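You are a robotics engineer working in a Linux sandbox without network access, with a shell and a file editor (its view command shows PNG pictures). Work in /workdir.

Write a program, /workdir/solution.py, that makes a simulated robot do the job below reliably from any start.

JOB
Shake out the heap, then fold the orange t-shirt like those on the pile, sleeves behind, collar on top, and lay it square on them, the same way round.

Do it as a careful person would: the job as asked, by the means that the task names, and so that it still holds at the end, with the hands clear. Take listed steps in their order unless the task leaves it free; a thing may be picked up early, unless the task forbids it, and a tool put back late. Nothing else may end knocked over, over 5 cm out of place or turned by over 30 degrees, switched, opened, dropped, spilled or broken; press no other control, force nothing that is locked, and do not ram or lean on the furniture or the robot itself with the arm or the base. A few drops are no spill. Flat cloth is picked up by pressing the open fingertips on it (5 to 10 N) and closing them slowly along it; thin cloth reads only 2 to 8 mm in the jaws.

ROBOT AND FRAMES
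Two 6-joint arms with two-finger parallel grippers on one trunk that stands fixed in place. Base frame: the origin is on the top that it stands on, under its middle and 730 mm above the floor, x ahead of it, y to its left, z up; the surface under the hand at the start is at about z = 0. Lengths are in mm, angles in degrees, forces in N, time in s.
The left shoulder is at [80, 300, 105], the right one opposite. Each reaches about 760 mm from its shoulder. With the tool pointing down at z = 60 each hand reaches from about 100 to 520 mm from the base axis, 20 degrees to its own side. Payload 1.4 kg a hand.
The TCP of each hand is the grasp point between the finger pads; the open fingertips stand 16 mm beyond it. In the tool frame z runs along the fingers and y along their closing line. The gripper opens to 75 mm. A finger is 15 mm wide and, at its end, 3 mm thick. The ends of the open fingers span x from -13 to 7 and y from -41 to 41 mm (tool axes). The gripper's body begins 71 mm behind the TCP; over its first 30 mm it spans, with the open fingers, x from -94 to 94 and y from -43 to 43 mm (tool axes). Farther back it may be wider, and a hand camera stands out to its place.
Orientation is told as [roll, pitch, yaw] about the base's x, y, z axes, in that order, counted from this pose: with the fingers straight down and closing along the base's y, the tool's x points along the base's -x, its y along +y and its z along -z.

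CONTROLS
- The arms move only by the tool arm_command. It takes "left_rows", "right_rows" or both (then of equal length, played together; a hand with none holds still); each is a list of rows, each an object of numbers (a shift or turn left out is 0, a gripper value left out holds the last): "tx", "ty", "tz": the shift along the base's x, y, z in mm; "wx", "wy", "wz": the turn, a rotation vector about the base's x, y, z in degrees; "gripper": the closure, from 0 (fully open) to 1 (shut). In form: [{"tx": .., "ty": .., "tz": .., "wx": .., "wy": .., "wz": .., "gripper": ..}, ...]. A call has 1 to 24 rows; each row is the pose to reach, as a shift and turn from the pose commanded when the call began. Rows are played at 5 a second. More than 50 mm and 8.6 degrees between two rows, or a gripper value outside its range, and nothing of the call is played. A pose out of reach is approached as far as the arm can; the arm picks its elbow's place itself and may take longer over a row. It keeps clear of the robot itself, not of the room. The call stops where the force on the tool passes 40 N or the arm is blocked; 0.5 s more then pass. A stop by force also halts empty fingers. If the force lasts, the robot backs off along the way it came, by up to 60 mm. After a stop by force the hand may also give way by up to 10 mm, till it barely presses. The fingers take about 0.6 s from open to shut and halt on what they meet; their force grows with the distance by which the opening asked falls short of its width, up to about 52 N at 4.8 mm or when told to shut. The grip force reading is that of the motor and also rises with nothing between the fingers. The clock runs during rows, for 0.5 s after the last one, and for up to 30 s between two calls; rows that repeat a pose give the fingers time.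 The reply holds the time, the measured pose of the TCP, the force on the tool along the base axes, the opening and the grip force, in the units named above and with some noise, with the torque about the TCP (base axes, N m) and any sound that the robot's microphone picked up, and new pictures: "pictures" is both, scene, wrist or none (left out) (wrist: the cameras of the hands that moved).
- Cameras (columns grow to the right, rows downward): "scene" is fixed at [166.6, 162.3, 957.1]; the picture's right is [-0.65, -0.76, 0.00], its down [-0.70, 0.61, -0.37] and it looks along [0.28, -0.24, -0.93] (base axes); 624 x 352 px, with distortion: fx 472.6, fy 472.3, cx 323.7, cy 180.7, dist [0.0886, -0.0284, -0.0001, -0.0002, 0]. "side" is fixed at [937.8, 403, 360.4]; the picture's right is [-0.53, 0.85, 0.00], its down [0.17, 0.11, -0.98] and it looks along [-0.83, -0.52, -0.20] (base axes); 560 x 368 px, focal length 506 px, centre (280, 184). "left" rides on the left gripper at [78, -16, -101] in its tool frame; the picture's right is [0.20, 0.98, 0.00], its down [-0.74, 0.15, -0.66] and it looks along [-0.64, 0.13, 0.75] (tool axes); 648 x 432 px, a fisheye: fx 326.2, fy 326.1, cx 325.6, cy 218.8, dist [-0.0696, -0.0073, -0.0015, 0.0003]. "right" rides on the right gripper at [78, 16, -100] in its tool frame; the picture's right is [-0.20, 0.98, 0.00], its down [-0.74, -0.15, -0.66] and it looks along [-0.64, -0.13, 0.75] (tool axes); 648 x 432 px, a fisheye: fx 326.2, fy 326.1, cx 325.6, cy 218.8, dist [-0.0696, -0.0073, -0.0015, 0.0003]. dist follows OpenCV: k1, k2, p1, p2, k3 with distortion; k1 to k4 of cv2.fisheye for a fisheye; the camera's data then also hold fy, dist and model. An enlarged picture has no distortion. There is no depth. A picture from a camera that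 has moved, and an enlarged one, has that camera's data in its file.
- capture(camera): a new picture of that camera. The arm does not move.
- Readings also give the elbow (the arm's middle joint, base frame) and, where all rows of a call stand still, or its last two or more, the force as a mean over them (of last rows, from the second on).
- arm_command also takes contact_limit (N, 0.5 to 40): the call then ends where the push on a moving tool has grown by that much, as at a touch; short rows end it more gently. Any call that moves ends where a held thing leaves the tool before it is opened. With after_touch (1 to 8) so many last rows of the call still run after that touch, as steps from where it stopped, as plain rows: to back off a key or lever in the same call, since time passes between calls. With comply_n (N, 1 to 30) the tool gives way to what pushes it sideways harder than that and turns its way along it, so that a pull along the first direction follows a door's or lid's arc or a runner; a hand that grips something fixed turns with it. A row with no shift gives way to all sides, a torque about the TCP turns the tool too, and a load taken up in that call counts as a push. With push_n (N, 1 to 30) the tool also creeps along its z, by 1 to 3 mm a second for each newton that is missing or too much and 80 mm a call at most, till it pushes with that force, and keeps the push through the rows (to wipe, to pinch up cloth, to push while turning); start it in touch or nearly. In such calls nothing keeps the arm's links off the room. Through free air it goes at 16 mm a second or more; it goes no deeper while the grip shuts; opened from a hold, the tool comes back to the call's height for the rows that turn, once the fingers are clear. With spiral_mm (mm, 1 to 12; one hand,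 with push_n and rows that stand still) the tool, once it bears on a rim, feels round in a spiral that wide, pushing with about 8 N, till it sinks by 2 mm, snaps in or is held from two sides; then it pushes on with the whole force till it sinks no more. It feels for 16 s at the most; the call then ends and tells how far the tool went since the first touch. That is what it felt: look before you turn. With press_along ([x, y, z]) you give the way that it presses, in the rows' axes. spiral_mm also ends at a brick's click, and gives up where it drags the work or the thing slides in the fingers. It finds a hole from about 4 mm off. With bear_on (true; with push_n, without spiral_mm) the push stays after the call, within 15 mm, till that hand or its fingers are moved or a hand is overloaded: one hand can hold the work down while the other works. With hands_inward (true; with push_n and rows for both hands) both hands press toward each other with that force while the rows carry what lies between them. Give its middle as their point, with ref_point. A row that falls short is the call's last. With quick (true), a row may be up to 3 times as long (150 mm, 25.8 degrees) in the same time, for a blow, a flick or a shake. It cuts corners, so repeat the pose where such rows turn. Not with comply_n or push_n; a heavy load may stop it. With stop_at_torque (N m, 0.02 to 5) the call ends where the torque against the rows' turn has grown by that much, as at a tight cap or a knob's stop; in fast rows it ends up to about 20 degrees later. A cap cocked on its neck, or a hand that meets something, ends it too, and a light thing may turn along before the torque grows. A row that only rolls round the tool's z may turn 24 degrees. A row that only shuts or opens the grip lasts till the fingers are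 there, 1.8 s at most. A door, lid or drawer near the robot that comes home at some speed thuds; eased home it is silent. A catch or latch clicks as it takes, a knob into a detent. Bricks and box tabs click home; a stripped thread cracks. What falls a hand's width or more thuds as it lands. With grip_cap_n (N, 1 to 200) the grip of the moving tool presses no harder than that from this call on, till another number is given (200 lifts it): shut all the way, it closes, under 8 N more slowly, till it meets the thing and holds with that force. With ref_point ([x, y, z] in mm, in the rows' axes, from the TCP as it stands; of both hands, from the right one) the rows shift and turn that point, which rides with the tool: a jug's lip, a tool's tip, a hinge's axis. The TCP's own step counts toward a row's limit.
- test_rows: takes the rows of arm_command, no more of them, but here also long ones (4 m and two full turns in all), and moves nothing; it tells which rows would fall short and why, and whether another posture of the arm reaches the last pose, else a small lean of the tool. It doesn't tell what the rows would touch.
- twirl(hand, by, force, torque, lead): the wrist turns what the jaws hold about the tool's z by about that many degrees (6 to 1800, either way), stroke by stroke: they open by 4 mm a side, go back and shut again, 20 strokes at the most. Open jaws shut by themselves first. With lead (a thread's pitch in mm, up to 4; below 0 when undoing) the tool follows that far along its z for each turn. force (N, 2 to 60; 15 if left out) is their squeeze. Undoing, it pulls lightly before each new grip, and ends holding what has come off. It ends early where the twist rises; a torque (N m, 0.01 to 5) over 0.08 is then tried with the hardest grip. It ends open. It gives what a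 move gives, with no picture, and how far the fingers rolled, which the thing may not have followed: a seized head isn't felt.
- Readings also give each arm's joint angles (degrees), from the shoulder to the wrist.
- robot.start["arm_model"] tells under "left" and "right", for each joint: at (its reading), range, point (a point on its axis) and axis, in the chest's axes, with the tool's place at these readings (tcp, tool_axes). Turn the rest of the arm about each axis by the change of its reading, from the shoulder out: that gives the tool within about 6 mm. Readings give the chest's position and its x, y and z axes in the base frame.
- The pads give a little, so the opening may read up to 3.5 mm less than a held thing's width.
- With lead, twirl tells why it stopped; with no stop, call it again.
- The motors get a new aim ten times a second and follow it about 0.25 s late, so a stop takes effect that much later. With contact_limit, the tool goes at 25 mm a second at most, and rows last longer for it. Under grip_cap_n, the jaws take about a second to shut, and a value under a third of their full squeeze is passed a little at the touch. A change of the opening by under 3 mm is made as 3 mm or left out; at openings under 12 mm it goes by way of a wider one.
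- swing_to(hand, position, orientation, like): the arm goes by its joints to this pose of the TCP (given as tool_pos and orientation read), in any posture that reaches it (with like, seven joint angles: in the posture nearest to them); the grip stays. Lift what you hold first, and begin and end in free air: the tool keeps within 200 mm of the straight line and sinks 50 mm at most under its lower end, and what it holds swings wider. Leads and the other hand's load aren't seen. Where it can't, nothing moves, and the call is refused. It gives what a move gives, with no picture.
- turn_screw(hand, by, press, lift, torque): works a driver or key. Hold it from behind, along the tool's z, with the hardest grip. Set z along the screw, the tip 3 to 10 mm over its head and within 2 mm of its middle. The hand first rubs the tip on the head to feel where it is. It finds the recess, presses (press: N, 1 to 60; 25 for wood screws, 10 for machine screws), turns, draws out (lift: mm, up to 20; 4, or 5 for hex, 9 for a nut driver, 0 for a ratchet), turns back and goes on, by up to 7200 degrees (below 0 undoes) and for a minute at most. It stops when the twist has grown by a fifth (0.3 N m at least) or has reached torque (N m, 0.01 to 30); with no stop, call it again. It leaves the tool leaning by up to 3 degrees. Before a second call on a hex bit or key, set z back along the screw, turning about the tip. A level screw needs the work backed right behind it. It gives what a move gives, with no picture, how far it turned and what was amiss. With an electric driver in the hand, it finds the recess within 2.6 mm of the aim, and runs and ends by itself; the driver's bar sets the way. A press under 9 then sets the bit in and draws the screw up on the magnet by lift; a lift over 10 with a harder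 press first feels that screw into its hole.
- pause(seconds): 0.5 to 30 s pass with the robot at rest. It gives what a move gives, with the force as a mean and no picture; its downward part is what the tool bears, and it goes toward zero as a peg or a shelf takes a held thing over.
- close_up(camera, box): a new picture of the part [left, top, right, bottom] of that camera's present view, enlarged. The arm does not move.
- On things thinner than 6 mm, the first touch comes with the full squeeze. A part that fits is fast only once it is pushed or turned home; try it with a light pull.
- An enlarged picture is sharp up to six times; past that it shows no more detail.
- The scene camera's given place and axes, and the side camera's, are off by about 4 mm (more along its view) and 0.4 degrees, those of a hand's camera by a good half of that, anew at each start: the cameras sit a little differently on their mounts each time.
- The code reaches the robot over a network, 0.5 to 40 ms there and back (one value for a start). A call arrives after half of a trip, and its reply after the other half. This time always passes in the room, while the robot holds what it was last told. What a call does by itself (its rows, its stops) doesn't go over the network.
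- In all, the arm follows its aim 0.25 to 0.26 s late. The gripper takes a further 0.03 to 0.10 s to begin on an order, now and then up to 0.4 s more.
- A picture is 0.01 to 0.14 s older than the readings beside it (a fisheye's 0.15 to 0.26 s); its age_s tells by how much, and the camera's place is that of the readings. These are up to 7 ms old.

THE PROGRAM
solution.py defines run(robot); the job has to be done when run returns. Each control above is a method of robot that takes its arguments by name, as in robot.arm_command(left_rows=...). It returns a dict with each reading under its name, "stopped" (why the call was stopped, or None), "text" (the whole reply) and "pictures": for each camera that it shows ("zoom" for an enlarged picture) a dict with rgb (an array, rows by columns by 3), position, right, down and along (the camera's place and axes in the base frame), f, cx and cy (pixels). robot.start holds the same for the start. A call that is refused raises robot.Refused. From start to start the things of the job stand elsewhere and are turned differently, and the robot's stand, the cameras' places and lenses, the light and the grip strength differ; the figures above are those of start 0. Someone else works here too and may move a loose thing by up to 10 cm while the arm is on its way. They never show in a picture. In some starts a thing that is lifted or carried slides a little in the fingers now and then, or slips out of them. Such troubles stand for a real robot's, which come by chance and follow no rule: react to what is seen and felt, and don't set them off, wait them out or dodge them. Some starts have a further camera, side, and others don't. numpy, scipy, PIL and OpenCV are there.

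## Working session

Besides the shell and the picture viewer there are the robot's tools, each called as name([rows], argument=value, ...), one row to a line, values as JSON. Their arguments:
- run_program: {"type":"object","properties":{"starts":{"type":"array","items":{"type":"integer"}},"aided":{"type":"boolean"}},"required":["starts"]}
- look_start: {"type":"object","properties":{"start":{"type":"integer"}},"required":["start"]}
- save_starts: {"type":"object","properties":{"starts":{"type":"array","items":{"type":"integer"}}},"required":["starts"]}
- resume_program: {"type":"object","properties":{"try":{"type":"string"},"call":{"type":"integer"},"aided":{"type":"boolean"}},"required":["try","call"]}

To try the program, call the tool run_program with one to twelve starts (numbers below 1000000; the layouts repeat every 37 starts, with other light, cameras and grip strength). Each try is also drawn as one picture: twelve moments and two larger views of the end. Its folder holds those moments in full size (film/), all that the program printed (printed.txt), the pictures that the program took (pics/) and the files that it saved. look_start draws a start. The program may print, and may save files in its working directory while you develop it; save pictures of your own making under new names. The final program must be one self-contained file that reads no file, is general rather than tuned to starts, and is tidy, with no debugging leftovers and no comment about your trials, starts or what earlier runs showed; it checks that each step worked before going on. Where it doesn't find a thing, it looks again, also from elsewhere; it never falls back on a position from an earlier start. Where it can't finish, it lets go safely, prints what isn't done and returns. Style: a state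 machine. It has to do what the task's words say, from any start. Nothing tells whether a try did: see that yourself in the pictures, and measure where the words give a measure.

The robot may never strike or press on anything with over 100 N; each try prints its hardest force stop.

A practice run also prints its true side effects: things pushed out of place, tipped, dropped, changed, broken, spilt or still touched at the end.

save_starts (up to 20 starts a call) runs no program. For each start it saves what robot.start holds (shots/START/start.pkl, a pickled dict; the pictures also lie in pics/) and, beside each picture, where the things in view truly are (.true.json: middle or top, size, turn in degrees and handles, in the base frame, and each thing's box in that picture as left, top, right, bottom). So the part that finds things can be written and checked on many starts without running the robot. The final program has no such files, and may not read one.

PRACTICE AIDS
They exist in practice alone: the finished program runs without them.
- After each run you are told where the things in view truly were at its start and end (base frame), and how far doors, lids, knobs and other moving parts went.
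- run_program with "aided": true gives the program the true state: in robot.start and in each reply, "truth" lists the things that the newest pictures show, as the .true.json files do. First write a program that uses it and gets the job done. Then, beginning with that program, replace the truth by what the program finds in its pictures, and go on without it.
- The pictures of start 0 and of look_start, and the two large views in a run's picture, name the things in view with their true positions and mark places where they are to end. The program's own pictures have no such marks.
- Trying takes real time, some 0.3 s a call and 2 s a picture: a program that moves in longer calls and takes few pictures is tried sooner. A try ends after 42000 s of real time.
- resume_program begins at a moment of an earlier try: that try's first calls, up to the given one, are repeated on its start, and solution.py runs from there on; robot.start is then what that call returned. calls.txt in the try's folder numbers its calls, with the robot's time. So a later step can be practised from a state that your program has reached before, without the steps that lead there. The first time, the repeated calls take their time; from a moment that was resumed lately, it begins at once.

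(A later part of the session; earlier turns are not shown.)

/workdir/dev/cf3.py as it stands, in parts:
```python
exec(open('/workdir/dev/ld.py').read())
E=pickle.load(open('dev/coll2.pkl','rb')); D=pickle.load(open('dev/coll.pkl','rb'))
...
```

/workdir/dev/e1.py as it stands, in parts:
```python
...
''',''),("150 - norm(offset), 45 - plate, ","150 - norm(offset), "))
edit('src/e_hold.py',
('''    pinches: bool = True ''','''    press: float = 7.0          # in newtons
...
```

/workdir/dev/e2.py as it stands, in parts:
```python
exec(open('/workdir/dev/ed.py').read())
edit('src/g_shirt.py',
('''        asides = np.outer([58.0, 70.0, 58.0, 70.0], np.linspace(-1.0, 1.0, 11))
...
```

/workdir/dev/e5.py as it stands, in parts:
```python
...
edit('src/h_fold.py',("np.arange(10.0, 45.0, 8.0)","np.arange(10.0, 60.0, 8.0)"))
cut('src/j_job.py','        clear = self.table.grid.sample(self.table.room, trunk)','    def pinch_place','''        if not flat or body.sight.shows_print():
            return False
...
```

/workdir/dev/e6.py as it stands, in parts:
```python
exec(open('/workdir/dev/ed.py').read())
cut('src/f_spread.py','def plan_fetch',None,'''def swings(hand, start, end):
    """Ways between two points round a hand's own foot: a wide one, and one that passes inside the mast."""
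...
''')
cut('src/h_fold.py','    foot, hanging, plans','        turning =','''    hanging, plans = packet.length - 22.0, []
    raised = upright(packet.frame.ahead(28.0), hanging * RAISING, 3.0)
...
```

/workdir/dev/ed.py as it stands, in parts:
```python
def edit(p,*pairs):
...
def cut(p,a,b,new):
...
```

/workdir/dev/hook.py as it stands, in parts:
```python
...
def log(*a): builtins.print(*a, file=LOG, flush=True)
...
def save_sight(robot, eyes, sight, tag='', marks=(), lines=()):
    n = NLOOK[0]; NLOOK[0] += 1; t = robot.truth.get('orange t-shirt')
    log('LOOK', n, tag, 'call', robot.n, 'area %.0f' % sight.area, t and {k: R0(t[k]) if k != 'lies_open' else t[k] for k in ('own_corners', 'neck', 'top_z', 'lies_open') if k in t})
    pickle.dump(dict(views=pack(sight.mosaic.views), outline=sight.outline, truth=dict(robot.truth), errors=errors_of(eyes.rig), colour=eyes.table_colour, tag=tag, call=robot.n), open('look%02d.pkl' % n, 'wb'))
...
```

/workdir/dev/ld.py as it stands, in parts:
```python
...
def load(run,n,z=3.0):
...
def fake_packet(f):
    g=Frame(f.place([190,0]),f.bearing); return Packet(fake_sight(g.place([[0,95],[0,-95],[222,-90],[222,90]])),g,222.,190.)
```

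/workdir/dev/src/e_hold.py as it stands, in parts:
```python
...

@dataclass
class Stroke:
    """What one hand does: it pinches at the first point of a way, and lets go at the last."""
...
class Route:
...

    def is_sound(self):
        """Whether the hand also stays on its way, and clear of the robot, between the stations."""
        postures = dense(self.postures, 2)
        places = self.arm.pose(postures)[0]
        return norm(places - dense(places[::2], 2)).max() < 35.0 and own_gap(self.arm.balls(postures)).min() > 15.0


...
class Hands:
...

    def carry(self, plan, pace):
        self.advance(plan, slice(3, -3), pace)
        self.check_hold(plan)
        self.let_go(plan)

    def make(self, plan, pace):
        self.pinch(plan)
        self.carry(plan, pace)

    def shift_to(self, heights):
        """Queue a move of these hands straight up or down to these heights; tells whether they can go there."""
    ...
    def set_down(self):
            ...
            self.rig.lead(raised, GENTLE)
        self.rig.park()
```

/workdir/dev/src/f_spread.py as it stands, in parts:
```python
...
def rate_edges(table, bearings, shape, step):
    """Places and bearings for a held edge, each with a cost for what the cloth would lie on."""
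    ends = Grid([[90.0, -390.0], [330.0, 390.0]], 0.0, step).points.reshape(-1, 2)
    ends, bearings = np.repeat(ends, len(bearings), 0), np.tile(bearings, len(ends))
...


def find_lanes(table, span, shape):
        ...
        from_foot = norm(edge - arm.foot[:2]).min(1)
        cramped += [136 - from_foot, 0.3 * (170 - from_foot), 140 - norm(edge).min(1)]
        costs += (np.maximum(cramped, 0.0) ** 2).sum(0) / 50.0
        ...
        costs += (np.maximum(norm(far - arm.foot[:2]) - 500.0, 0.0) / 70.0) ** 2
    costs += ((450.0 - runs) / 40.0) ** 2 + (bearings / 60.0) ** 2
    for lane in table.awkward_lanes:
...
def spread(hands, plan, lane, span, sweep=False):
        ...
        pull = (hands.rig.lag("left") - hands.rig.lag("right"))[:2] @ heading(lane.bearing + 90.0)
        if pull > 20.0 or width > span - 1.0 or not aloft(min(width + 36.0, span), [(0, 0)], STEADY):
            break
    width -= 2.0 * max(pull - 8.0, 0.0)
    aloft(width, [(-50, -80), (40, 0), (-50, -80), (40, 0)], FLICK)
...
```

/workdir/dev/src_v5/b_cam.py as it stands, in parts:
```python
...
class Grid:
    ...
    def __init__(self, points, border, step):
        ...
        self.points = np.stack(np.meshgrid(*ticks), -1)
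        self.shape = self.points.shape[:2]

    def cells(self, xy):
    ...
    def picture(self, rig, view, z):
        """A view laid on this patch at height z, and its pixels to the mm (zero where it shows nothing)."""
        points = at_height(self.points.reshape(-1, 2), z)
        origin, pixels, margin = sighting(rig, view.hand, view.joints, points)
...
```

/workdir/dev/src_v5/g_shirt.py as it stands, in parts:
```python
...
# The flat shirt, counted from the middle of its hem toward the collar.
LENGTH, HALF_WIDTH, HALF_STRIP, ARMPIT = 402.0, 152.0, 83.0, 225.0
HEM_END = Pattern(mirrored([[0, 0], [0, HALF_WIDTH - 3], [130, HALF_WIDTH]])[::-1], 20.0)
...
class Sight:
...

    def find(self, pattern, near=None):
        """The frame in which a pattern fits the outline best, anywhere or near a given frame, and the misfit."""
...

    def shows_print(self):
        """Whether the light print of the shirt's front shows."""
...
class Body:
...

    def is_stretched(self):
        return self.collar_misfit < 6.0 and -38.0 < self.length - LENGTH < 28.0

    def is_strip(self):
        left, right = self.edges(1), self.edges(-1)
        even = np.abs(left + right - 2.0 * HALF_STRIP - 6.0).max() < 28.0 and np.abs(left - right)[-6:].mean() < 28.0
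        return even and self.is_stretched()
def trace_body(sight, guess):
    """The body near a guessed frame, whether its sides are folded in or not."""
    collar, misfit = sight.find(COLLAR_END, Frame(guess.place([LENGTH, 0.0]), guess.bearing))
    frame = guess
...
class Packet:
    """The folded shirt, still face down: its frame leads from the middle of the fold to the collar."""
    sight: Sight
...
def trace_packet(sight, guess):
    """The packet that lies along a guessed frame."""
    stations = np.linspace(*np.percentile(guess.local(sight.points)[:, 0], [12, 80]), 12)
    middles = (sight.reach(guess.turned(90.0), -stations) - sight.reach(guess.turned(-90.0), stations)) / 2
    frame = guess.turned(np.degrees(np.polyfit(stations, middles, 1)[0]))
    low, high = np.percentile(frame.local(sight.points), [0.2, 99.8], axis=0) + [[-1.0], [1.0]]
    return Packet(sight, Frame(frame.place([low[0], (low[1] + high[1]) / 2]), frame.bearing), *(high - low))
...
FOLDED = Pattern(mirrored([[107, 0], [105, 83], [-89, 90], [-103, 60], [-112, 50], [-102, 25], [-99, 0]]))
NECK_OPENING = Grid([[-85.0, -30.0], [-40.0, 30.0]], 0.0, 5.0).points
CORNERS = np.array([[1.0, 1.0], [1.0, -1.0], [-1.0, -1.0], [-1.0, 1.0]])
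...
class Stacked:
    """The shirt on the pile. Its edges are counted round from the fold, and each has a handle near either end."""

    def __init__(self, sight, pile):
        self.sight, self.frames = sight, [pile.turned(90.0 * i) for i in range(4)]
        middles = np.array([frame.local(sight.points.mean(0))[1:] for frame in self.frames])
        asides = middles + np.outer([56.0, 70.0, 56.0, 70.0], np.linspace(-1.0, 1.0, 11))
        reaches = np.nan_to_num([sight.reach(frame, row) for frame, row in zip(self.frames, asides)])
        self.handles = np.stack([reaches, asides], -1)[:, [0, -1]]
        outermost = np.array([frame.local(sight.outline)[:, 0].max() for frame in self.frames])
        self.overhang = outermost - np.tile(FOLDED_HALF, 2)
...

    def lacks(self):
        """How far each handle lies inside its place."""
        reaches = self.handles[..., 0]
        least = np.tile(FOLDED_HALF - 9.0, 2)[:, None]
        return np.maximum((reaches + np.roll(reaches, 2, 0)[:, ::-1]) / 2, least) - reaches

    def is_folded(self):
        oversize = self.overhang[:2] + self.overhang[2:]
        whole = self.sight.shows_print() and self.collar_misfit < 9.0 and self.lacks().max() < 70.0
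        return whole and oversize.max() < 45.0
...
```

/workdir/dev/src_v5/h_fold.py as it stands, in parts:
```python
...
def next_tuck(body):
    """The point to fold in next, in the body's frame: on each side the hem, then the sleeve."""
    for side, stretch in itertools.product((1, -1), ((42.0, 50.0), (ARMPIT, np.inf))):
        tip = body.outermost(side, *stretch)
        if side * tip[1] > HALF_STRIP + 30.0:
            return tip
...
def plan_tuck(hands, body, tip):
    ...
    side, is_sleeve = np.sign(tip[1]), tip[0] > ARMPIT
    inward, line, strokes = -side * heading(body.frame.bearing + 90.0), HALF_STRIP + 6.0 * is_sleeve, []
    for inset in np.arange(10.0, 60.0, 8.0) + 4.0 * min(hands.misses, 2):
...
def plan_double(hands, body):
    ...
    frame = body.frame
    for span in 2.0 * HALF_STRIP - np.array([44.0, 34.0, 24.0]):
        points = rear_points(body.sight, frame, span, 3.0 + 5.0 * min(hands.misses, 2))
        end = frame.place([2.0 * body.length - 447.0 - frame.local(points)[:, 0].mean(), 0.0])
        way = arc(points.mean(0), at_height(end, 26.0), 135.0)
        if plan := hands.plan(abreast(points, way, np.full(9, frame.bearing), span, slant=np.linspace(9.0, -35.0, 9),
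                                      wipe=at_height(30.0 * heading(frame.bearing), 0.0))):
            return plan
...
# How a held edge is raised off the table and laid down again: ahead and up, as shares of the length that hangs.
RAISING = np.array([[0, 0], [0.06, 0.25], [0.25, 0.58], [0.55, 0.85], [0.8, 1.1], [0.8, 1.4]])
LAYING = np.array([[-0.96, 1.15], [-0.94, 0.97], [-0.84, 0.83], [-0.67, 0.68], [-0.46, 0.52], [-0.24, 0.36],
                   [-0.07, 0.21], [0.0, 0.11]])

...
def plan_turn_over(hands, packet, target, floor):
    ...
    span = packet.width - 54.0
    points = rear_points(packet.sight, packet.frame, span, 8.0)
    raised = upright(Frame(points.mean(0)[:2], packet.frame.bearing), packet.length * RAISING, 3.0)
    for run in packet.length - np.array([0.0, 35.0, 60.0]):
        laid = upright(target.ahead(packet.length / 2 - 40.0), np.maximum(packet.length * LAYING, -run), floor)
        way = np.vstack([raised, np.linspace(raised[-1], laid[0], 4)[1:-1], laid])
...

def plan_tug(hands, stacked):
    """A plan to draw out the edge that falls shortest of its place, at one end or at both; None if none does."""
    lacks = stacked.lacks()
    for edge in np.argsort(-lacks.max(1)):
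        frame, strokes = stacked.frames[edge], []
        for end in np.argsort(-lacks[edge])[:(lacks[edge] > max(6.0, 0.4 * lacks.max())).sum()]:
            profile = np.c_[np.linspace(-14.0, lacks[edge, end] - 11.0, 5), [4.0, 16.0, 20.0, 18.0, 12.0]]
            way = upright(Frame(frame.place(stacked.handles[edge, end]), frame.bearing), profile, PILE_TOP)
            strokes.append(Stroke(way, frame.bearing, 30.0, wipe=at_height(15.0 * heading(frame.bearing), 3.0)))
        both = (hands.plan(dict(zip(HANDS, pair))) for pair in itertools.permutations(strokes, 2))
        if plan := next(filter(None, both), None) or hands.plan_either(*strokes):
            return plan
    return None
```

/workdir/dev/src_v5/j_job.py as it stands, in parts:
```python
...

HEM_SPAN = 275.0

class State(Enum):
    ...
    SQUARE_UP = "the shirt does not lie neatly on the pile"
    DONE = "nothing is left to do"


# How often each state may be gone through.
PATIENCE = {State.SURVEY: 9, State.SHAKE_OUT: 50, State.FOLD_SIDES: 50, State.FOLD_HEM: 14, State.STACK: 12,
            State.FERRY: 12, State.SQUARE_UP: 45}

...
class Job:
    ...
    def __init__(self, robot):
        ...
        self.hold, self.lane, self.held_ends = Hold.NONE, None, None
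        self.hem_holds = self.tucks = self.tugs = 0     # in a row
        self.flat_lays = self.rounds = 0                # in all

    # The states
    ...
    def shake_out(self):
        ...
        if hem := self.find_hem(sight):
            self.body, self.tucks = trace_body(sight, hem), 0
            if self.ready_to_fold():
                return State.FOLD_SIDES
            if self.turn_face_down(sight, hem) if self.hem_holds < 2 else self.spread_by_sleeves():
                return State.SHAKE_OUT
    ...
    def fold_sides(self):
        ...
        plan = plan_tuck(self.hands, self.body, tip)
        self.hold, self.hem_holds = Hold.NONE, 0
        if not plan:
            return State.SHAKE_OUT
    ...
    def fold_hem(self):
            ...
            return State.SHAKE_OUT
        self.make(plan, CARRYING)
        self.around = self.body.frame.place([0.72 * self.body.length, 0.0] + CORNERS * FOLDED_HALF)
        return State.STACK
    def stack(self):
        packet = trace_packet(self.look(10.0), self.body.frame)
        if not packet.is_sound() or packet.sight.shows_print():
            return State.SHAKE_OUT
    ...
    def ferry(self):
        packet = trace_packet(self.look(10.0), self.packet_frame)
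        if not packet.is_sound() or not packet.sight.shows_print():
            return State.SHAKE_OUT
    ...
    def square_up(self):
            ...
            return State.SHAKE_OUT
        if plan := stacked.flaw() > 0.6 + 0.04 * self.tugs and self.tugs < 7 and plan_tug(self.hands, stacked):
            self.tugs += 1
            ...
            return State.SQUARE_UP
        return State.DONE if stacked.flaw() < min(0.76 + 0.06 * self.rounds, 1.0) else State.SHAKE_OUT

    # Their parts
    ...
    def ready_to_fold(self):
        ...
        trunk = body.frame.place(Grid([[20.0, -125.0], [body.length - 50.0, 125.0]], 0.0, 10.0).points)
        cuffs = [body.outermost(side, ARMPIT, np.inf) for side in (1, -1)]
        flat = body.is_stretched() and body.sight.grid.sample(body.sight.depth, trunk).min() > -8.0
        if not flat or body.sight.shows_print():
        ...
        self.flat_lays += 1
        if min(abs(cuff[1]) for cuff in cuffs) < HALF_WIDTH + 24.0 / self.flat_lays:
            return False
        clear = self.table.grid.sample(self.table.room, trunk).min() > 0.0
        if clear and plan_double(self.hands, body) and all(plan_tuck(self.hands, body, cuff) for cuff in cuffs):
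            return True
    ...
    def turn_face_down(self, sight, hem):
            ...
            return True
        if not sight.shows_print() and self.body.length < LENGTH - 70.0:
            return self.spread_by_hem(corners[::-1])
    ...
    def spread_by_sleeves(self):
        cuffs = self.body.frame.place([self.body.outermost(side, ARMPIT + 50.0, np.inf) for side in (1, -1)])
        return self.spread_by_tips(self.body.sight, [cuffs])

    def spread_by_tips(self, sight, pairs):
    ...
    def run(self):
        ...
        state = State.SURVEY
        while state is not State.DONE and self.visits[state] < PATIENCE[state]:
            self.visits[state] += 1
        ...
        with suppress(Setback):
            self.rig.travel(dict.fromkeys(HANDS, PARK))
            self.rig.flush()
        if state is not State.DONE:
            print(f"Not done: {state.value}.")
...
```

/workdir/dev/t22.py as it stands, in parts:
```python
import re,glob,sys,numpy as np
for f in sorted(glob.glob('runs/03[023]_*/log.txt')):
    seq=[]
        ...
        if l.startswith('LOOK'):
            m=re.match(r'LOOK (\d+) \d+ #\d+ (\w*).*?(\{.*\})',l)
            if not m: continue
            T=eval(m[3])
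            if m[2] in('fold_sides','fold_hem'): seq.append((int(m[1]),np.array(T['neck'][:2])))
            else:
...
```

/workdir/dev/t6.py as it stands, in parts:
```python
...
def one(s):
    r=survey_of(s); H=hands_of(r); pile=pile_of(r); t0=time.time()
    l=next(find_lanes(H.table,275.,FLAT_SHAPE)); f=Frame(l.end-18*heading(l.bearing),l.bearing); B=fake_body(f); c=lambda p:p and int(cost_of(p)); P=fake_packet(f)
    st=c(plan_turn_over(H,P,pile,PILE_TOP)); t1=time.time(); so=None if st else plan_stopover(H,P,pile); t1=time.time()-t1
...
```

View /workdir/dev/m.png

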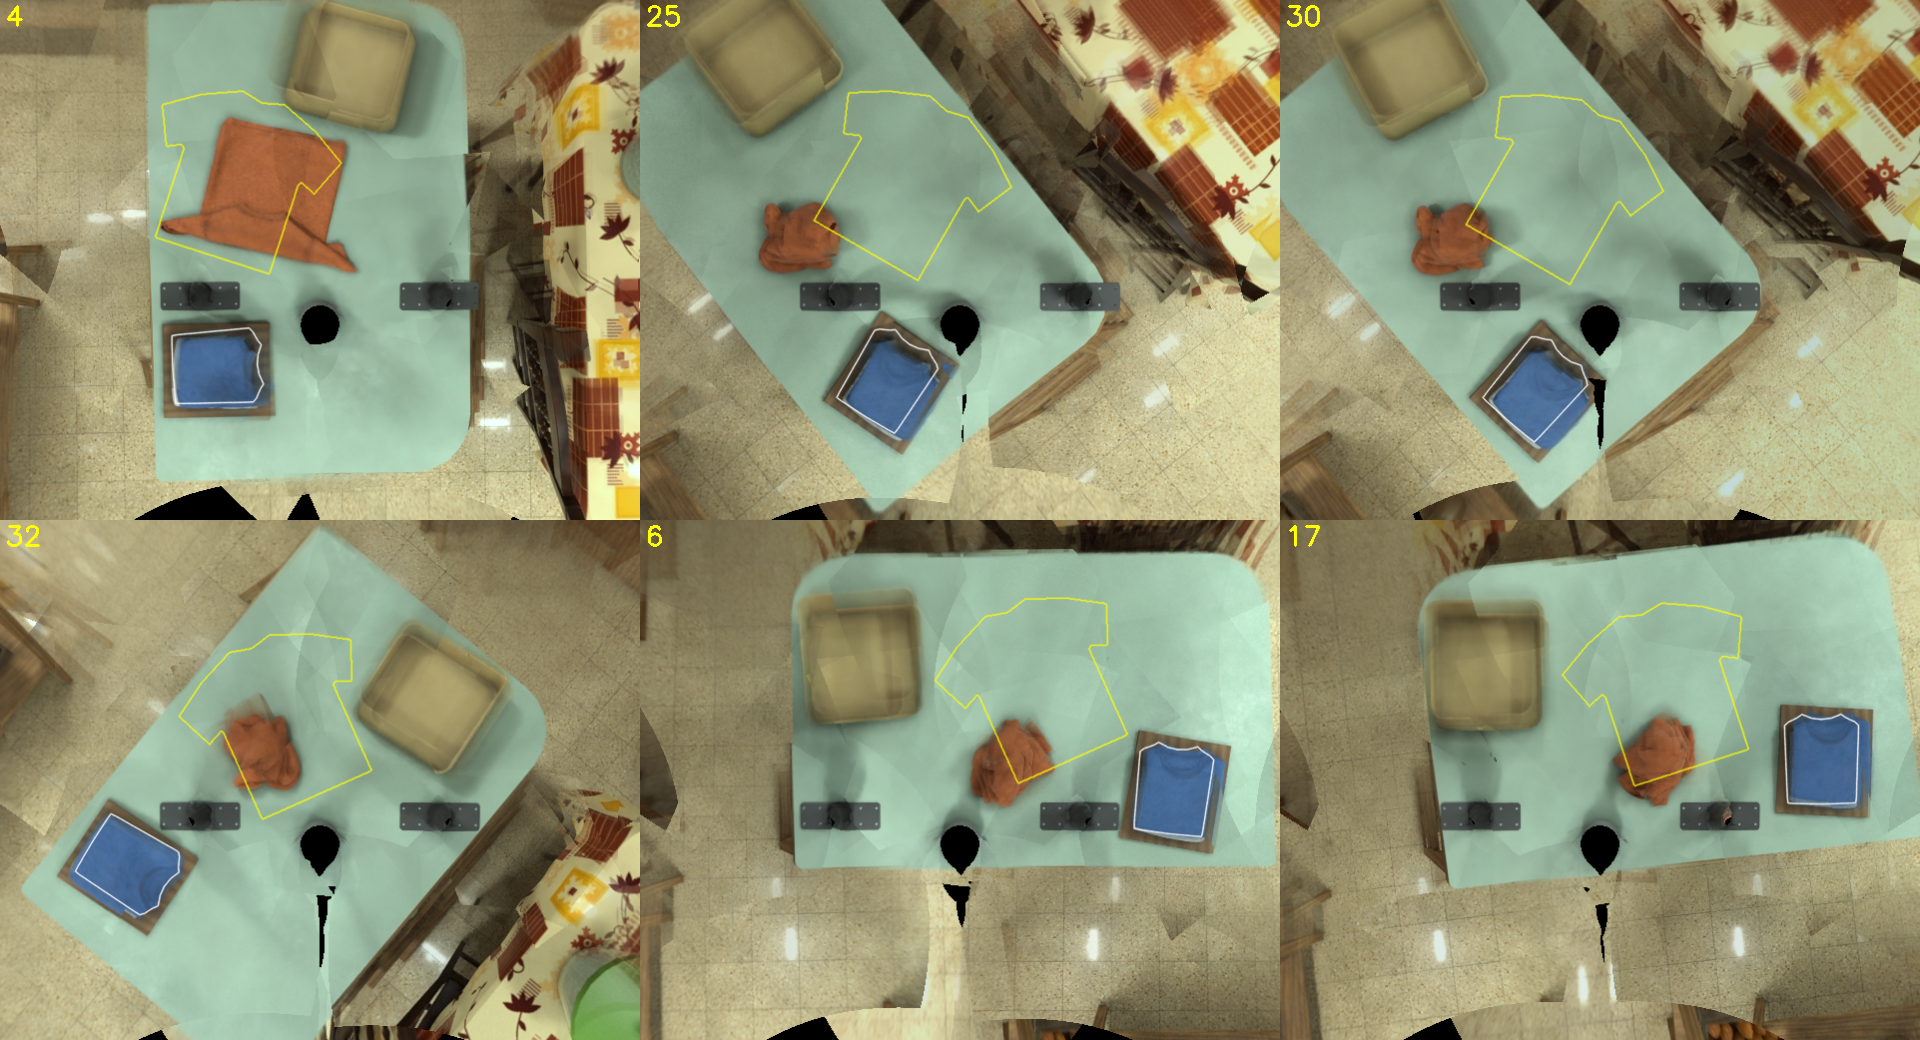

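```bash
cd /workdir; cat > /tmp/e.py <<'EOF'
exec(open('/workdir/dev/ed.py').read())
cut('src/g_shirt.py','    def find(self, pattern, near=None):','    def shows_print','''    def midline(self, guess, low, high):
        """The frame along the middle of the cloth within a stretch of a guessed frame."""
        stations = np.linspace(low, high, 12)
        middles = (self.reach(guess.turned(90.0), -stations) - self.reach(guess.turned(-90.0), stations)) / 2
        slope, aside = np.polyfit(stations, np.nan_to_num(middles), 1)
        return Frame(guess.place([0.0, aside]), guess.bearing + np.degrees(np.arctan(slope)))

    def find(self, pattern, near=None, slack=np.inf):
        """The frame in which a pattern fits the outline best, and the misfit.

        Near a given frame, straying from it by the slack counts like a mm of misfit.
        """
        def misfits(poses):
            spots = poses[..., None, :2] + pattern.points @ turn(2, -poses[..., 2])[..., :2, :2]
            return np.sqrt(np.minimum((self.grid.sample(self.depth, spots) - pattern.depths) ** 2, 900.0).mean(-1))

        def costs(poses):
            return np.hypot(misfits(poses), norm(poses - [*near.origin, near.bearing]) / slack if near else 0.0)

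        if near:
            origins, bearings = Grid(near.origin, 54.0, 6.0).spots, near.bearing + np.arange(-24, 25, 6)
        else:
            origins, bearings = self.outline[::5], np.arange(0.0, 360.0, 6.0)
        poses = np.c_[np.repeat(origins, len(bearings), 0), np.tile(bearings, len(origins))]
        poses = poses[np.argsort(costs(poses))[:24]]
        moves = np.array(list(itertools.product((0, -1, 1, -2, 2), repeat=3))) * [1.0, 1.0, pattern.turn_step]
        for step in (3.0, 2.0, 1.0, 0.5):
            poses = poses + step * moves[costs(poses[:, None] + step * moves).argmin(1)]
        best = poses[costs(poses).argmin()]
        return Frame(best[:2], wrap(best[2])), misfits(best)

''')
edit('src/b_cam.py',("        self.shape = self.points.shape[:2]\n","        self.shape, self.spots = self.points.shape[:2], self.points.reshape(-1, 2)\n"),
("at_height(self.points.reshape(-1, 2), z)","at_height(self.spots, z)"))
edit('src/f_spread.py',(".points.reshape(-1, 2)",".spots"))
edit('src/g_shirt.py',(".points.reshape(-1, 2)",".spots"),
("sight.find(COLLAR_END, Frame(guess.place([LENGTH, 0.0]), guess.bearing))","sight.find(COLLAR_END, guess.ahead(np.nan_to_num(sight.reach(guess, [0.0])[0])), SLACK)"),
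('''    stations = np.linspace(*np.percentile(guess.local(sight.points)[:, 0], [12, 80]), 12)
    middles = (sight.reach(guess.turned(90.0), -stations) - sight.reach(guess.turned(-90.0), stations)) / 2
    frame = guess.turned(np.degrees(np.polyfit(stations, middles, 1)[0]))
''','''    frame = sight.midline(guess, *np.percentile(guess.local(sight.points)[:, 0], [12, 80]))
'''))
EOF
python3 /tmp/e.py; cat > dev/t25.py <<'EOF'
exec(open('/workdir/dev/ld.py').read())
import re,os
if not os.path.exists('/tmp/seqs.pkl'):
    seqs=[]
    for f in sorted(glob.glob('runs/03[023]_*/log.txt')+glob.glob('runs/026_*/log.txt')):
        seq=[]; run=f.split('/')[1]
        for l in open(f):
            m=re.match(r'LOOK (\d+) \d+ #\d+ (\w*).*?(\{.*\})',l)
            if not m: continue
            if m[2] in('fold_sides','fold_hem'):
                s,D=load(run,int(m[1]),5. if seq else 3.); seq.append((run,int(m[1]),s.outline,D['truth']['orange t-shirt']))
            elif seq: seqs.append(seq); seq=[]
        if seq: seqs.append(seq)
    pickle.dump(seqs,open('/tmp/seqs.pkl','wb'))
seqs=pickle.load(open('/tmp/seqs.pkl','rb'))
for seq in seqs:
  o=[]
  for SLACK in (6.,10.):
    s=fake_sight(seq[0][2]); c=np.array(seq[0][3]['own_corners'])[:2,:2]; hem,mf=s.find(HEM_END,Frame(c.mean(0),facing_of(c[np.argsort(-c[:,1])]))); f=s.midline(hem,30.,190.); e=[]
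    g=f.local(seq[0][3]['neck'])[1]
    for run,n,ol,T in seq:
        b=trace_body(fake_sight(ol),f); f=b.frame; e.append(int(f.local(T['neck'])[1])); 
        if n==seq[0][1]: b0=b
    o.append(e)
  print(run,seq[0][1],'guess',int(g),'L%.0f k%.1f hem %.1f'%(b0.length,b0.collar_misfit,mf),*o)
EOF
python3 dev/t25.py
```

```text
026_start0 6 guess 1 L415 k3.5 hem 5.3 [-4, -2, -6, -2, -4] [-4, -2, -7, -2, -5]
026_start10 6 guess 5 L383 k1.9 hem 3.8 [7, 8, 8, 0, 1] [7, 8, 6, 0, 2]
026_start2 5 guess 1 L396 k3.8 hem 3.0 [0, -1, 3, 2, 3] [-2, -2, 3, 2, 3]
026_start28 3 guess 1 L419 k2.5 hem 6.9 [0, 2, 3, 1] [0, 2, 3, 2]
026_start8 9 guess 2 L412 k1.9 hem 3.7 [4] [4]
026_start9 3 guess 11 L408 k1.2 hem 3.7 [4, -3, -4, -2, 0] [2, -3, -4, 0, 0]
032_start0 9 guess 12 L382 k2.3 hem 5.3 [0, -3, -3, -4, -1] [-2, -5, -3, 0, -1]
032_start0 26 guess 6 L367 k1.4 hem 8.7 [-1, 0, -4, -2, -1] [-4, 0, -4, 0, -1]
032_start11 5 guess 7 L403 k3.3 hem 3.4 [5, 4, 6, 3, 3] [3, 0, 4, 4, 3]
032_start11 24 guess -3 L388 k2.6 hem 4.7 [-2, -2, 0, 0, -5, 0, -3, 0] [-2, -2, -2, -1, -4, 0, -4, 0]
032_start11 35 guess -7 L379 k2.5 hem 5.5 [-3, 0, -1, -4, -6, -4] [-1, 1, 0, -3, -6, -2]
032_start13 2 guess 17 L397 k3.6 hem 5.4 [1, -3, -2, 0, 0, -1] [-1, -3, -2, 1, 1, 0]
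032_start13 15 guess 1 L379 k1.7 hem 4.1 [-1, -9, -1, -5, -9] [-2, -10, 0, -2, -9]
032_start13 25 guess 1 L373 k3.0 hem 6.0 [-1, -2, -7, -6, -6] [-4, -4, -7, -4, -5]
032_start15 5 guess 9 L423 k5.3 hem 2.3 [5, -1, -5, -6, -3] [-1, -1, -5, -4, -3]
032_start15 23 guess 19 L422 k4.9 hem 2.9 [15] [12]
032_start15 31 guess 9 L415 k2.2 hem 4.1 [3, -3] [3, -3]
032_start18 12 guess 7 L404 k1.6 hem 3.6 [2, 4, 2, 0, 0] [0, 4, 2, 0, 0]
032_start22 6 guess -4 L366 k5.2 hem 3.7 [-14, -12, 2, 0, 1] [-16, -14, 3, 1, 1]
032_start22 14 guess -4 L399 k4.2 hem 3.7 [0, 10, 16, 12, 18, 8] [0, 12, 19, 12, 26, 8]
032_start25 10 guess -5 L372 k1.8 hem 4.7 [7, 9, 6, 2, -1] [11, 9, 7, 0, -2]
032_start32 5 guess -1 L418 k3.5 hem 2.8 [-2, 1, 0, -7, 0] [-2, 0, 2, -6, 2]
032_start32 25 guess -2 L373 k3.0 hem 4.7 [3, 8, 4, 1, 4] [6, 6, 4, 1, 4]
032_start35 3 guess 6 L417 k3.5 hem 3.4 [1, 1, 0, 0, -3] [-1, 0, -2, -2, -3]
032_start35 14 guess 8 L394 k1.1 hem 3.6 [1, -3, -1, -3, -2] [0, -5, -1, -3, -2]
032_start6 4 guess 8 L410 k3.7 hem 3.8 [12, 8, 5, 0, -1] [15, 6, 5, 0, -1]
032_start6 20 guess 20 L393 k3.5 hem 4.1 [7, 1, 5, 0, 1, 8] [7, 2, 6, 2, 1, 8]
032_start7 5 guess 6 L374 k3.0 hem 6.7 [-6, 0, -1, -3, 1] [-8, 1, -1, -1, 1]
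032_start7 15 guess 1 L402 k2.9 hem 2.4 [0, 5, 48, 58, 58, 56] [-3, 5, 54, 62, 94, 106]
032_start7 24 guess 1 L393 k3.2 hem 4.2 [5, 12, -36, 30, 43, 45] [8, 12, 13, 42, 46, 45]
032_start7 33 guess -7 L401 k3.2 hem 3.6 [-6, 1, 0, -2] [-6, 1, 0, -1]
```

```bash
cd /workdir; cat > /tmp/e.py <<'EOF'
exec(open('/workdir/dev/ed.py').read())
edit('src/g_shirt.py',(", SLACK)",", 5.0)"),("402.0, 152.0, 83.0, 225.0","405.0, 152.0, 80.0, 225.0"),
("        return self.collar_misfit < 6.0 and -38.0 < self.length - LENGTH < 28.0\n","        return self.collar_misfit < 7.0 and -42.0 < self.length - LENGTH < 32.0\n"),
("2.0 * HALF_STRIP - 6.0).max() < 28.0","2.0 * HALF_STRIP - 8.0).max() < 30.0"),
('''    def is_stretched(self):''','''    def cuffs(self, low=ARMPIT):
        return np.array([self.outermost(side, low, np.inf) for side in (1, -1)])

    def sleeve_reach(self):
        """How far the shorter of the sleeves stands out from the trunk."""
        return np.abs(self.cuffs()[:, 1]).min() - HALF_WIDTH

    def is_stretched(self):'''),
('''    """The folded shirt, still face down: its frame''','''    """The folded shirt on the table: its frame'''),
('''    def is_sound(self):
        size = np.array([self.length, self.width])
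        return np.abs(size - 2.0 * FOLDED_HALF).max() < 30.0 and self.sight.area > 0.76 * size.prod()
''','''    def is_sound(self, face_up):
        size = np.array([self.length + (0.0 if face_up else TURN_GAIN), self.width])
        square = self.sight.area > 0.78 * self.length * self.width
        return square and np.abs(size - 2.0 * FOLDED_HALF).max() < 29.0 and self.sight.shows_print() == face_up
'''),
('''@dataclass
class Packet:''','''TURN_GAIN = 28.0    # a packet that is turned over by its fold comes to lie longer by so much


@dataclass
class Packet:'''),
('''    """The shirt on the pile. Its edges are counted round from the fold, and each has a handle near either end."""''','''    """The shirt on the pile, measured in the pile's frame. Its edges are counted round from the fold."""'''),
('''        self.sight, self.frames = sight, [pile.turned(90.0 * i) for i in range(4)]
''','''        self.sight, self.pile = sight, pile
        frames, local = [pile.turned(90.0 * i) for i in range(4)], pile.local(sight.outline)
        self.corners = local[(local @ (CORNERS * [[1.0, 1.0], [1.0, 1.0], [0.6, 1.0], [0.6, 1.0]]).T).argmax(0)]
'''),("self.frames","frames"),
("        self.handles = np.stack([reaches, asides], -1)[:, [0, -1]]\n",""),
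("self.lacks().max() < 70.0","norm(self.lacks()).max() < 85.0"),
("NECK_OPENING =","FOLDED_CORNERS = np.array([[105.0, 83.0], [105.0, 83.0], [89.0, 88.0], [89.0, 88.0]])\nNECK_OPENING ="))
cut('src/g_shirt.py','    def lacks(self):','    def is_folded','''    def lacks(self):
        """How far each corner would have to be drawn out to its place."""
        reaches = self.corners * CORNERS
        opposite = np.c_[reaches[[3, 2, 1, 0], 0], reaches[[1, 0, 3, 2], 1]]
        return CORNERS * (np.maximum((reaches + opposite) / 2, FOLDED_CORNERS) - reaches).clip(min=0.0)

''')
edit('src/h_fold.py',
('''in the body's frame: on each side the hem, then the sleeve."""
    for side, stretch in itertools.product((1, -1), ((42.0, 50.0), (ARMPIT, np.inf))):''','''in the body's frame: both sides at the hem, then the sleeves."""
    for stretch, side in itertools.product(((42.0, 50.0), (ARMPIT, np.inf)), (1, -1)):'''),
("HALF_STRIP + 30.0:","HALF_STRIP + 32.0:"),("HALF_STRIP + 6.0 * is_sleeve","HALF_STRIP + 4.0 * is_sleeve"),
("    for span in 2.0 * HALF_STRIP - np.array([44.0, 34.0, 24.0]):","    for leeway, span in itertools.product((30.0, 60.0), 2.0 * HALF_STRIP - np.array([38.0, 28.0, 20.0])):"),
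("- 447.0 -","- 438.0 -"),
("wipe=at_height(30.0 * heading(frame.bearing), 0.0))","leeway=leeway, wipe=at_height(22.0 * heading(frame.bearing), 5.0))"),
("[0.8, 1.1], [0.8, 1.4]])\nLAYING = np.array([[-0.96, 1.15], [-0.94, 0.97], [-0.84, 0.83], [-0.67, 0.68], [-0.46, 0.52], [-0.24, 0.36],\n                   [-0.07, 0.21], [0.0, 0.11]])",
 "[0.8, 1.1], [0.8, 1.6]])\nLAYING = np.array([[-0.96, 1.5], [-0.96, 1.2], [-0.93, 0.98], [-0.84, 0.83], [-0.67, 0.68], [-0.46, 0.52],\n                   [-0.24, 0.36], [-0.07, 0.21], [0.0, 0.11]])"),
("    points = rear_points(packet.sight, packet.frame, span, 8.0)\n","    shortfall = 2.0 * FOLDED_HALF[0] - TURN_GAIN - packet.length\n    points = rear_points(packet.sight, packet.frame, span, np.clip(8.0 + 0.6 * shortfall, 0.0, 18.0))\n"),
("packet.length / 2 - 40.0","packet.length / 2 - 42.0"))
cut('src/h_fold.py','def plan_tug',None,'''def plan_tug(hands, stacked):
    """A plan to draw out the corner that falls shortest of its place, or two such; None if none does."""
    lacks, strokes = stacked.lacks(), []
    for i in np.argsort(-norm(lacks))[:(norm(lacks) > max(10.0, 0.5 * norm(lacks).max())).sum()]:
        start, way = stacked.corners[i] - 14.0 * CORNERS[i], stacked.pile.bearing + angle(lacks[i])
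        places = stacked.pile.place(np.linspace(start, start + lacks[i], 5))
        strokes.append(Stroke(at_height(places, PILE_TOP + np.array([4.0, 16.0, 20.0, 18.0, 14.0])), way, 45.0,
                              wipe=at_height(10.0 * heading(way), 6.0)))
    both = (hands.plan(dict(zip(HANDS, pair))) for pair in itertools.permutations(strokes[:2], 2))
    return min(filter(None, both), key=cost_of, default=None) or hands.plan_either(*strokes)


''')
edit('src/e_hold.py',
('''    def carry(self, plan, pace):
        self.advance(plan, slice(3, -3), pace)
''','''    def carry(self, plan, pace, landing=0):
        """Follow the way and let go; the cloth is given time to hang still before so many last points."""
        self.advance(plan, slice(3, -3 - landing), pace)
        if landing:
            self.rig.stay(7)
            self.advance(plan, slice(-3 - landing, -3), pace)
'''),
('''    def make(self, plan, pace):
        self.pinch(plan)
        self.carry(plan, pace)

''',''))
edit('src/f_spread.py',("[136 - from_foot, 0.3 * (170 - from_foot), 140 - norm(edge).min(1)]","[150 - from_foot, 0.3 * (180 - from_foot), 150 - norm(edge).min(1)]"),
("((450.0 - runs) / 40.0) ** 2","((450.0 - runs) / 25.0) ** 2"),
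("if pull > 20.0 or","if pull > 24.0 or"),("width -= 2.0 * max(pull - 8.0, 0.0)","width -= 1.5 * max(pull - 16.0, 0.0)"))
edit('src/j_job.py',("HEM_SPAN = 275.0","HEM_SPAN = 283.0"),
("State.SHAKE_OUT: 50, State.FOLD_SIDES: 50,","State.SHAKE_OUT: 70, State.FOLD_SIDES: 70,"),("State.SQUARE_UP: 45}","State.SQUARE_UP: 60}"),
('''    DONE = "nothing is left to do"
''','''    LEFT_UNTIDY = "the shirt is folded and on the pile, but not neatly"
    DONE = "nothing is left to do"
'''),
('''trace_body(sight, hem), 0''','''trace_body(sight, sight.midline(hem, 30.0, 190.0)), 0'''),
('''            if self.turn_face_down(sight, hem) if self.hem_holds < 2 else self.spread_by_sleeves():''',
'''            by_hem = self.hem_holds < (4 if self.body.sleeve_reach() > 24.0 else 2)
            if self.turn_face_down(sight, hem) if by_hem else self.spread_by_sleeves():'''),
("self.hem_holds = self.tucks = self.tugs = 0     # in a row\n        self.flat_lays = self.rounds = 0                # in all\n","self.hem_holds = self.flat_lays = self.tucks = self.tugs = 0    # in a row\n        self.rounds = 0\n"),
("        self.hold, self.hem_holds = Hold.NONE, 0\n","        self.hold, self.hem_holds, self.flat_lays = Hold.NONE, 0, 0\n"),
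("not packet.is_sound() or packet.sight.shows_print()","not packet.is_sound(face_up=False)"),
("not packet.is_sound() or not packet.sight.shows_print()","not packet.is_sound(face_up=True)"),
("            self.make(plan, CARRYING)\n            self.around = self.packet_frame","            self.make(plan, CARRYING, len(LAYING) - 1)\n            self.around = self.packet_frame"),
("        self.make(plan, CARRYING)\n        self.rounds,","        self.make(plan, CARRYING, len(LAYING) - 1)\n        self.rounds,"),
('''    def make(self, plan, pace):
        self.sight = None
        self.hands.make(plan, pace)
''','''    def make(self, plan, pace, landing=0):
        self.sight = None
        self.hands.pinch(plan)
        self.hands.carry(plan, pace, landing)
'''),
("stacked.flaw() > 0.6 + 0.04 * self.tugs and","stacked.flaw() > 0.76 + 0.03 * self.tugs and"),
('''        return State.DONE if stacked.flaw() < min(0.76 + 0.06 * self.rounds, 1.0) else State.SHAKE_OUT
''','''        if stacked.flaw() < min(0.84 + 0.06 * self.rounds, 1.0):
            return State.DONE
        can_redo = all(self.visits[state] < 0.8 * limit for state, limit in PATIENCE.items())
        return State.SHAKE_OUT if can_redo else State.LEFT_UNTIDY
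'''),
('''        cuffs = [body.outermost(side, ARMPIT, np.inf) for side in (1, -1)]
''',''),
('''        if min(abs(cuff[1]) for cuff in cuffs) < HALF_WIDTH + 24.0 / self.flat_lays:''','''        if body.sleeve_reach() < 24.0 / self.flat_lays or body.length < LENGTH - 8.0 - 8.0 * self.flat_lays:'''),
("for cuff in cuffs):","for cuff in body.cuffs()):"),
('''        cuffs = self.body.frame.place([self.body.outermost(side, ARMPIT + 50.0, np.inf) for side in (1, -1)])
        return self.spread_by_tips(self.body.sight, [cuffs])
''','''        return self.spread_by_tips(self.body.sight, [self.body.frame.place(self.body.cuffs(ARMPIT + 50.0))])
'''),
("self.body.length < LENGTH - 70.0:","self.body.length < LENGTH - 45.0:"),
("while state is not State.DONE and self.visits[state] < PATIENCE[state]:","while self.visits[state] < PATIENCE.get(state, 0):"),
('''            self.rig.travel(dict.fromkeys(HANDS, PARK))
            self.rig.flush()
        if state''','''            self.rig.park()
        if state'''))
edit('t6.py',("l.end-18*heading","l.end-35*heading"))
edit('ld.py',("g=Frame(f.place([190,0]),f.bearing); return Packet(fake_sight(g.place([[0,95],[0,-95],[222,-90],[222,90]])),g,222.,190.)","g=Frame(f.place([208,0]),f.bearing); return Packet(fake_sight(g.place([[0,92],[0,-92],[204,-90],[204,90]])),g,204.,184.)"))
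EOF
python3 /tmp/e.py; time timeout 570 python3 dev/t6.py | sort -n
```

```text
0 [230, -300] 18 450 [0, 4, 0, 2] 23 10 None ['lr', 'lr', 'lr', 'rl'] inland 33 clear 40
1 [220, -290] 18 450 [1, 4, 1, 1] 22 11 None ['lr', 'lr', 'lr', 'rl'] inland 15 clear 28
2 [210, -260] 12 450 [1, 3, 1, 1] 22 10 None ['lr', 'lr', 'lr', 'lr'] inland 15 clear 22
3 [240, -300] 24 450 [0, 1, 0, 2] 20 15 None ['lr', 'l', 'rl', 'lr'] inland 69 clear 44
4 [200, 260] -18 450 [2, 2, 3, 1] 25 None ([511, 159], 162, [('l', (0, -20, 0), (30, 20, 15), 15.7)], 1) ['l', 'rl', 'l', 'l'] inland 15 clear 3
5 [240, -280] 24 450 [0, 3, 0, 2] 25 13 None ['l', 'lr', 'lr', 'lr'] inland 33 clear 26
6 [230, -270] 24 450 [0, 4, 0, 2] 25 None ([529, -137], 204, [('r', (0, -10, 0), (15, 0, 0), 4.2)], 2) ['r', 'r', 'r', 'r'] inland 117 clear 22
7 [190, -240] 6 448 [1, 3, 2, 0] 26 9 None ['lr', 'lr', 'lr', 'lr'] inland -27 clear 21
8 [210, -280] 12 450 [3, 3, 1, 1] 27 9 None ['lr', 'rl', 'lr', 'rl'] inland 3 clear 34
9 [160, -10] -24 439 [3, 5, 3, 1] 27 16 None ['lr', 'l', 'rl', 'lr'] inland 39 clear 35
10 [260, -370] 24 447 [1, 3, 0, 3] 28 13 None ['lr', 'rl', 'rl', 'rl'] inland 27 clear 27
11 [200, -280] 12 450 [3, 3, 2, 1] 27 10 None ['lr', 'lr', 'lr', 'lr'] inland -15 clear 26
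12 [210, -230] 12 450 [1, 4, 0, 1] 16 9 None ['lr', 'lr', 'lr', 'lr'] inland 21 clear 44
13 [230, -270] 24 450 [1, 1, 1, 1] 23 15 None ['lr', 'l', 'lr', 'lr'] inland 75 clear 48
14 [230, -300] 18 450 [0, 4, 0, 2] 20 10 None ['lr', 'lr', 'lr', 'lr'] inland 15 clear 40
15 [150, -30] -30 413 [3, 6, 8, 1] 22 11 None ['lr', 'lr', 'lr', 'rl'] inland 57 clear 13
16 [190, -230] 12 450 [2, 3, 2, 0] 25 14 None ['lr', 'lr', 'lr', 'lr'] inland -3 clear 21
17 [210, -210] 18 450 [1, 4, 0, 1] 14 None ([521, -109], 198, [('r', (0, -10, 0), (0, 0, 0), 3.8)], 2) ['r', 'r', 'r', 'r'] inland 141 clear 46
18 [180, -200] 12 450 [1, 4, 2, 1] 28 10 None ['lr', 'lr', 'rl', 'lr'] inland -22 clear 15
19 [220, -220] 18 450 [1, 2, 0, 1] 13 12 None ['lr', 'l', 'lr', 'lr'] inland 63 clear 39
20 [200, -250] 12 450 [2, 3, 1, 1] 19 10 None ['lr', 'lr', 'lr', 'lr'] inland 3 clear 21
21 [240, -290] 24 450 [0, 4, 0, 2] 17 12 None ['lr', 'lr', 'lr', 'lr'] inland 63 clear 39
22 [210, -340] 12 401 [2, 3, 1, 2] 44 13 None ['lr', 'lr', 'lr', 'rl'] inland -3 clear -13
23 [210, -280] 12 450 [2, 3, 0, 1] 21 9 None ['lr', 'rl', 'lr', 'rl'] inland -15 clear 26
24 [220, -240] 18 450 [0, 4, 0, 1] 16 12 None ['l', 'rl', 'lr', 'lr'] inland 41 clear 39
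25 [200, 220] -30 450 [0, 4, 2, 1] 13 None ([483, 57], 150, [('l', (0, -10, 0), (0, -20, 0), 4.5)], 2) ['lr', 'lr', 'lr', 'l'] inland 18 clear 42
26 [200, -260] 18 450 [2, 3, 1, 0] 30 11 None ['lr', 'rl', 'lr', 'rl'] inland -3 clear 33
27 [220, -250] 24 450 [1, 1, 0, 1] 17 13 None ['lr', 'l', 'lr', 'lr'] inland 27 clear 44
28 [200, -250] 18 450 [2, 2, 2, 0] 25 13 None ['lr', 'l', 'lr', 'lr'] inland 15 clear 39
29 [210, -200] 18 450 [1, 2, 0, 1] 14 14 None ['rl', 'l', 'lr', 'lr'] inland 75 clear 48
30 [200, 190] -30 450 [0, 5, 1, 2] 12 None ([483, 27], 150, [('l', (0, -10, 0), (0, -10, 0), 3.7)], 2) ['lr', 'lr', 'rl', 'l'] inland 18 clear 40
31 [220, -240] 24 450 [1, 2, 0, 1] 22 12 None ['lr', 'lr', 'lr', 'lr'] inland 39 clear 18
32 [150, 20] 24 442 [4, 1, 3, 5] 17 None ([449, 153], 204, [('l', (0, 0, 0), (0, 0, 0), 3.3)], 1) ['l', 'l', 'l', 'l'] inland 22 clear 16
33 [240, -310] 24 450 [0, 3, 0, 2] 20 12 None ['lr', 'lr', 'lr', 'lr'] inland 90 clear 33
34 [230, -290] 30 450 [1, 2, 1, 2] 30 13 None ['lr', 'l', 'lr', 'lr'] inland 15 clear 9
35 [190, -250] 12 450 [2, 3, 2, 0] 29 10 None ['rl', 'lr', 'lr', 'lr'] inland -15 clear 35
36 [240, -280] 24 450 [0, 3, 0, 2] 18 12 None ['lr', 'lr', 'lr', 'rl'] inland 45 clear 39
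real	3m1.577s
user	5m51.119s
sys	0m3.123s
```

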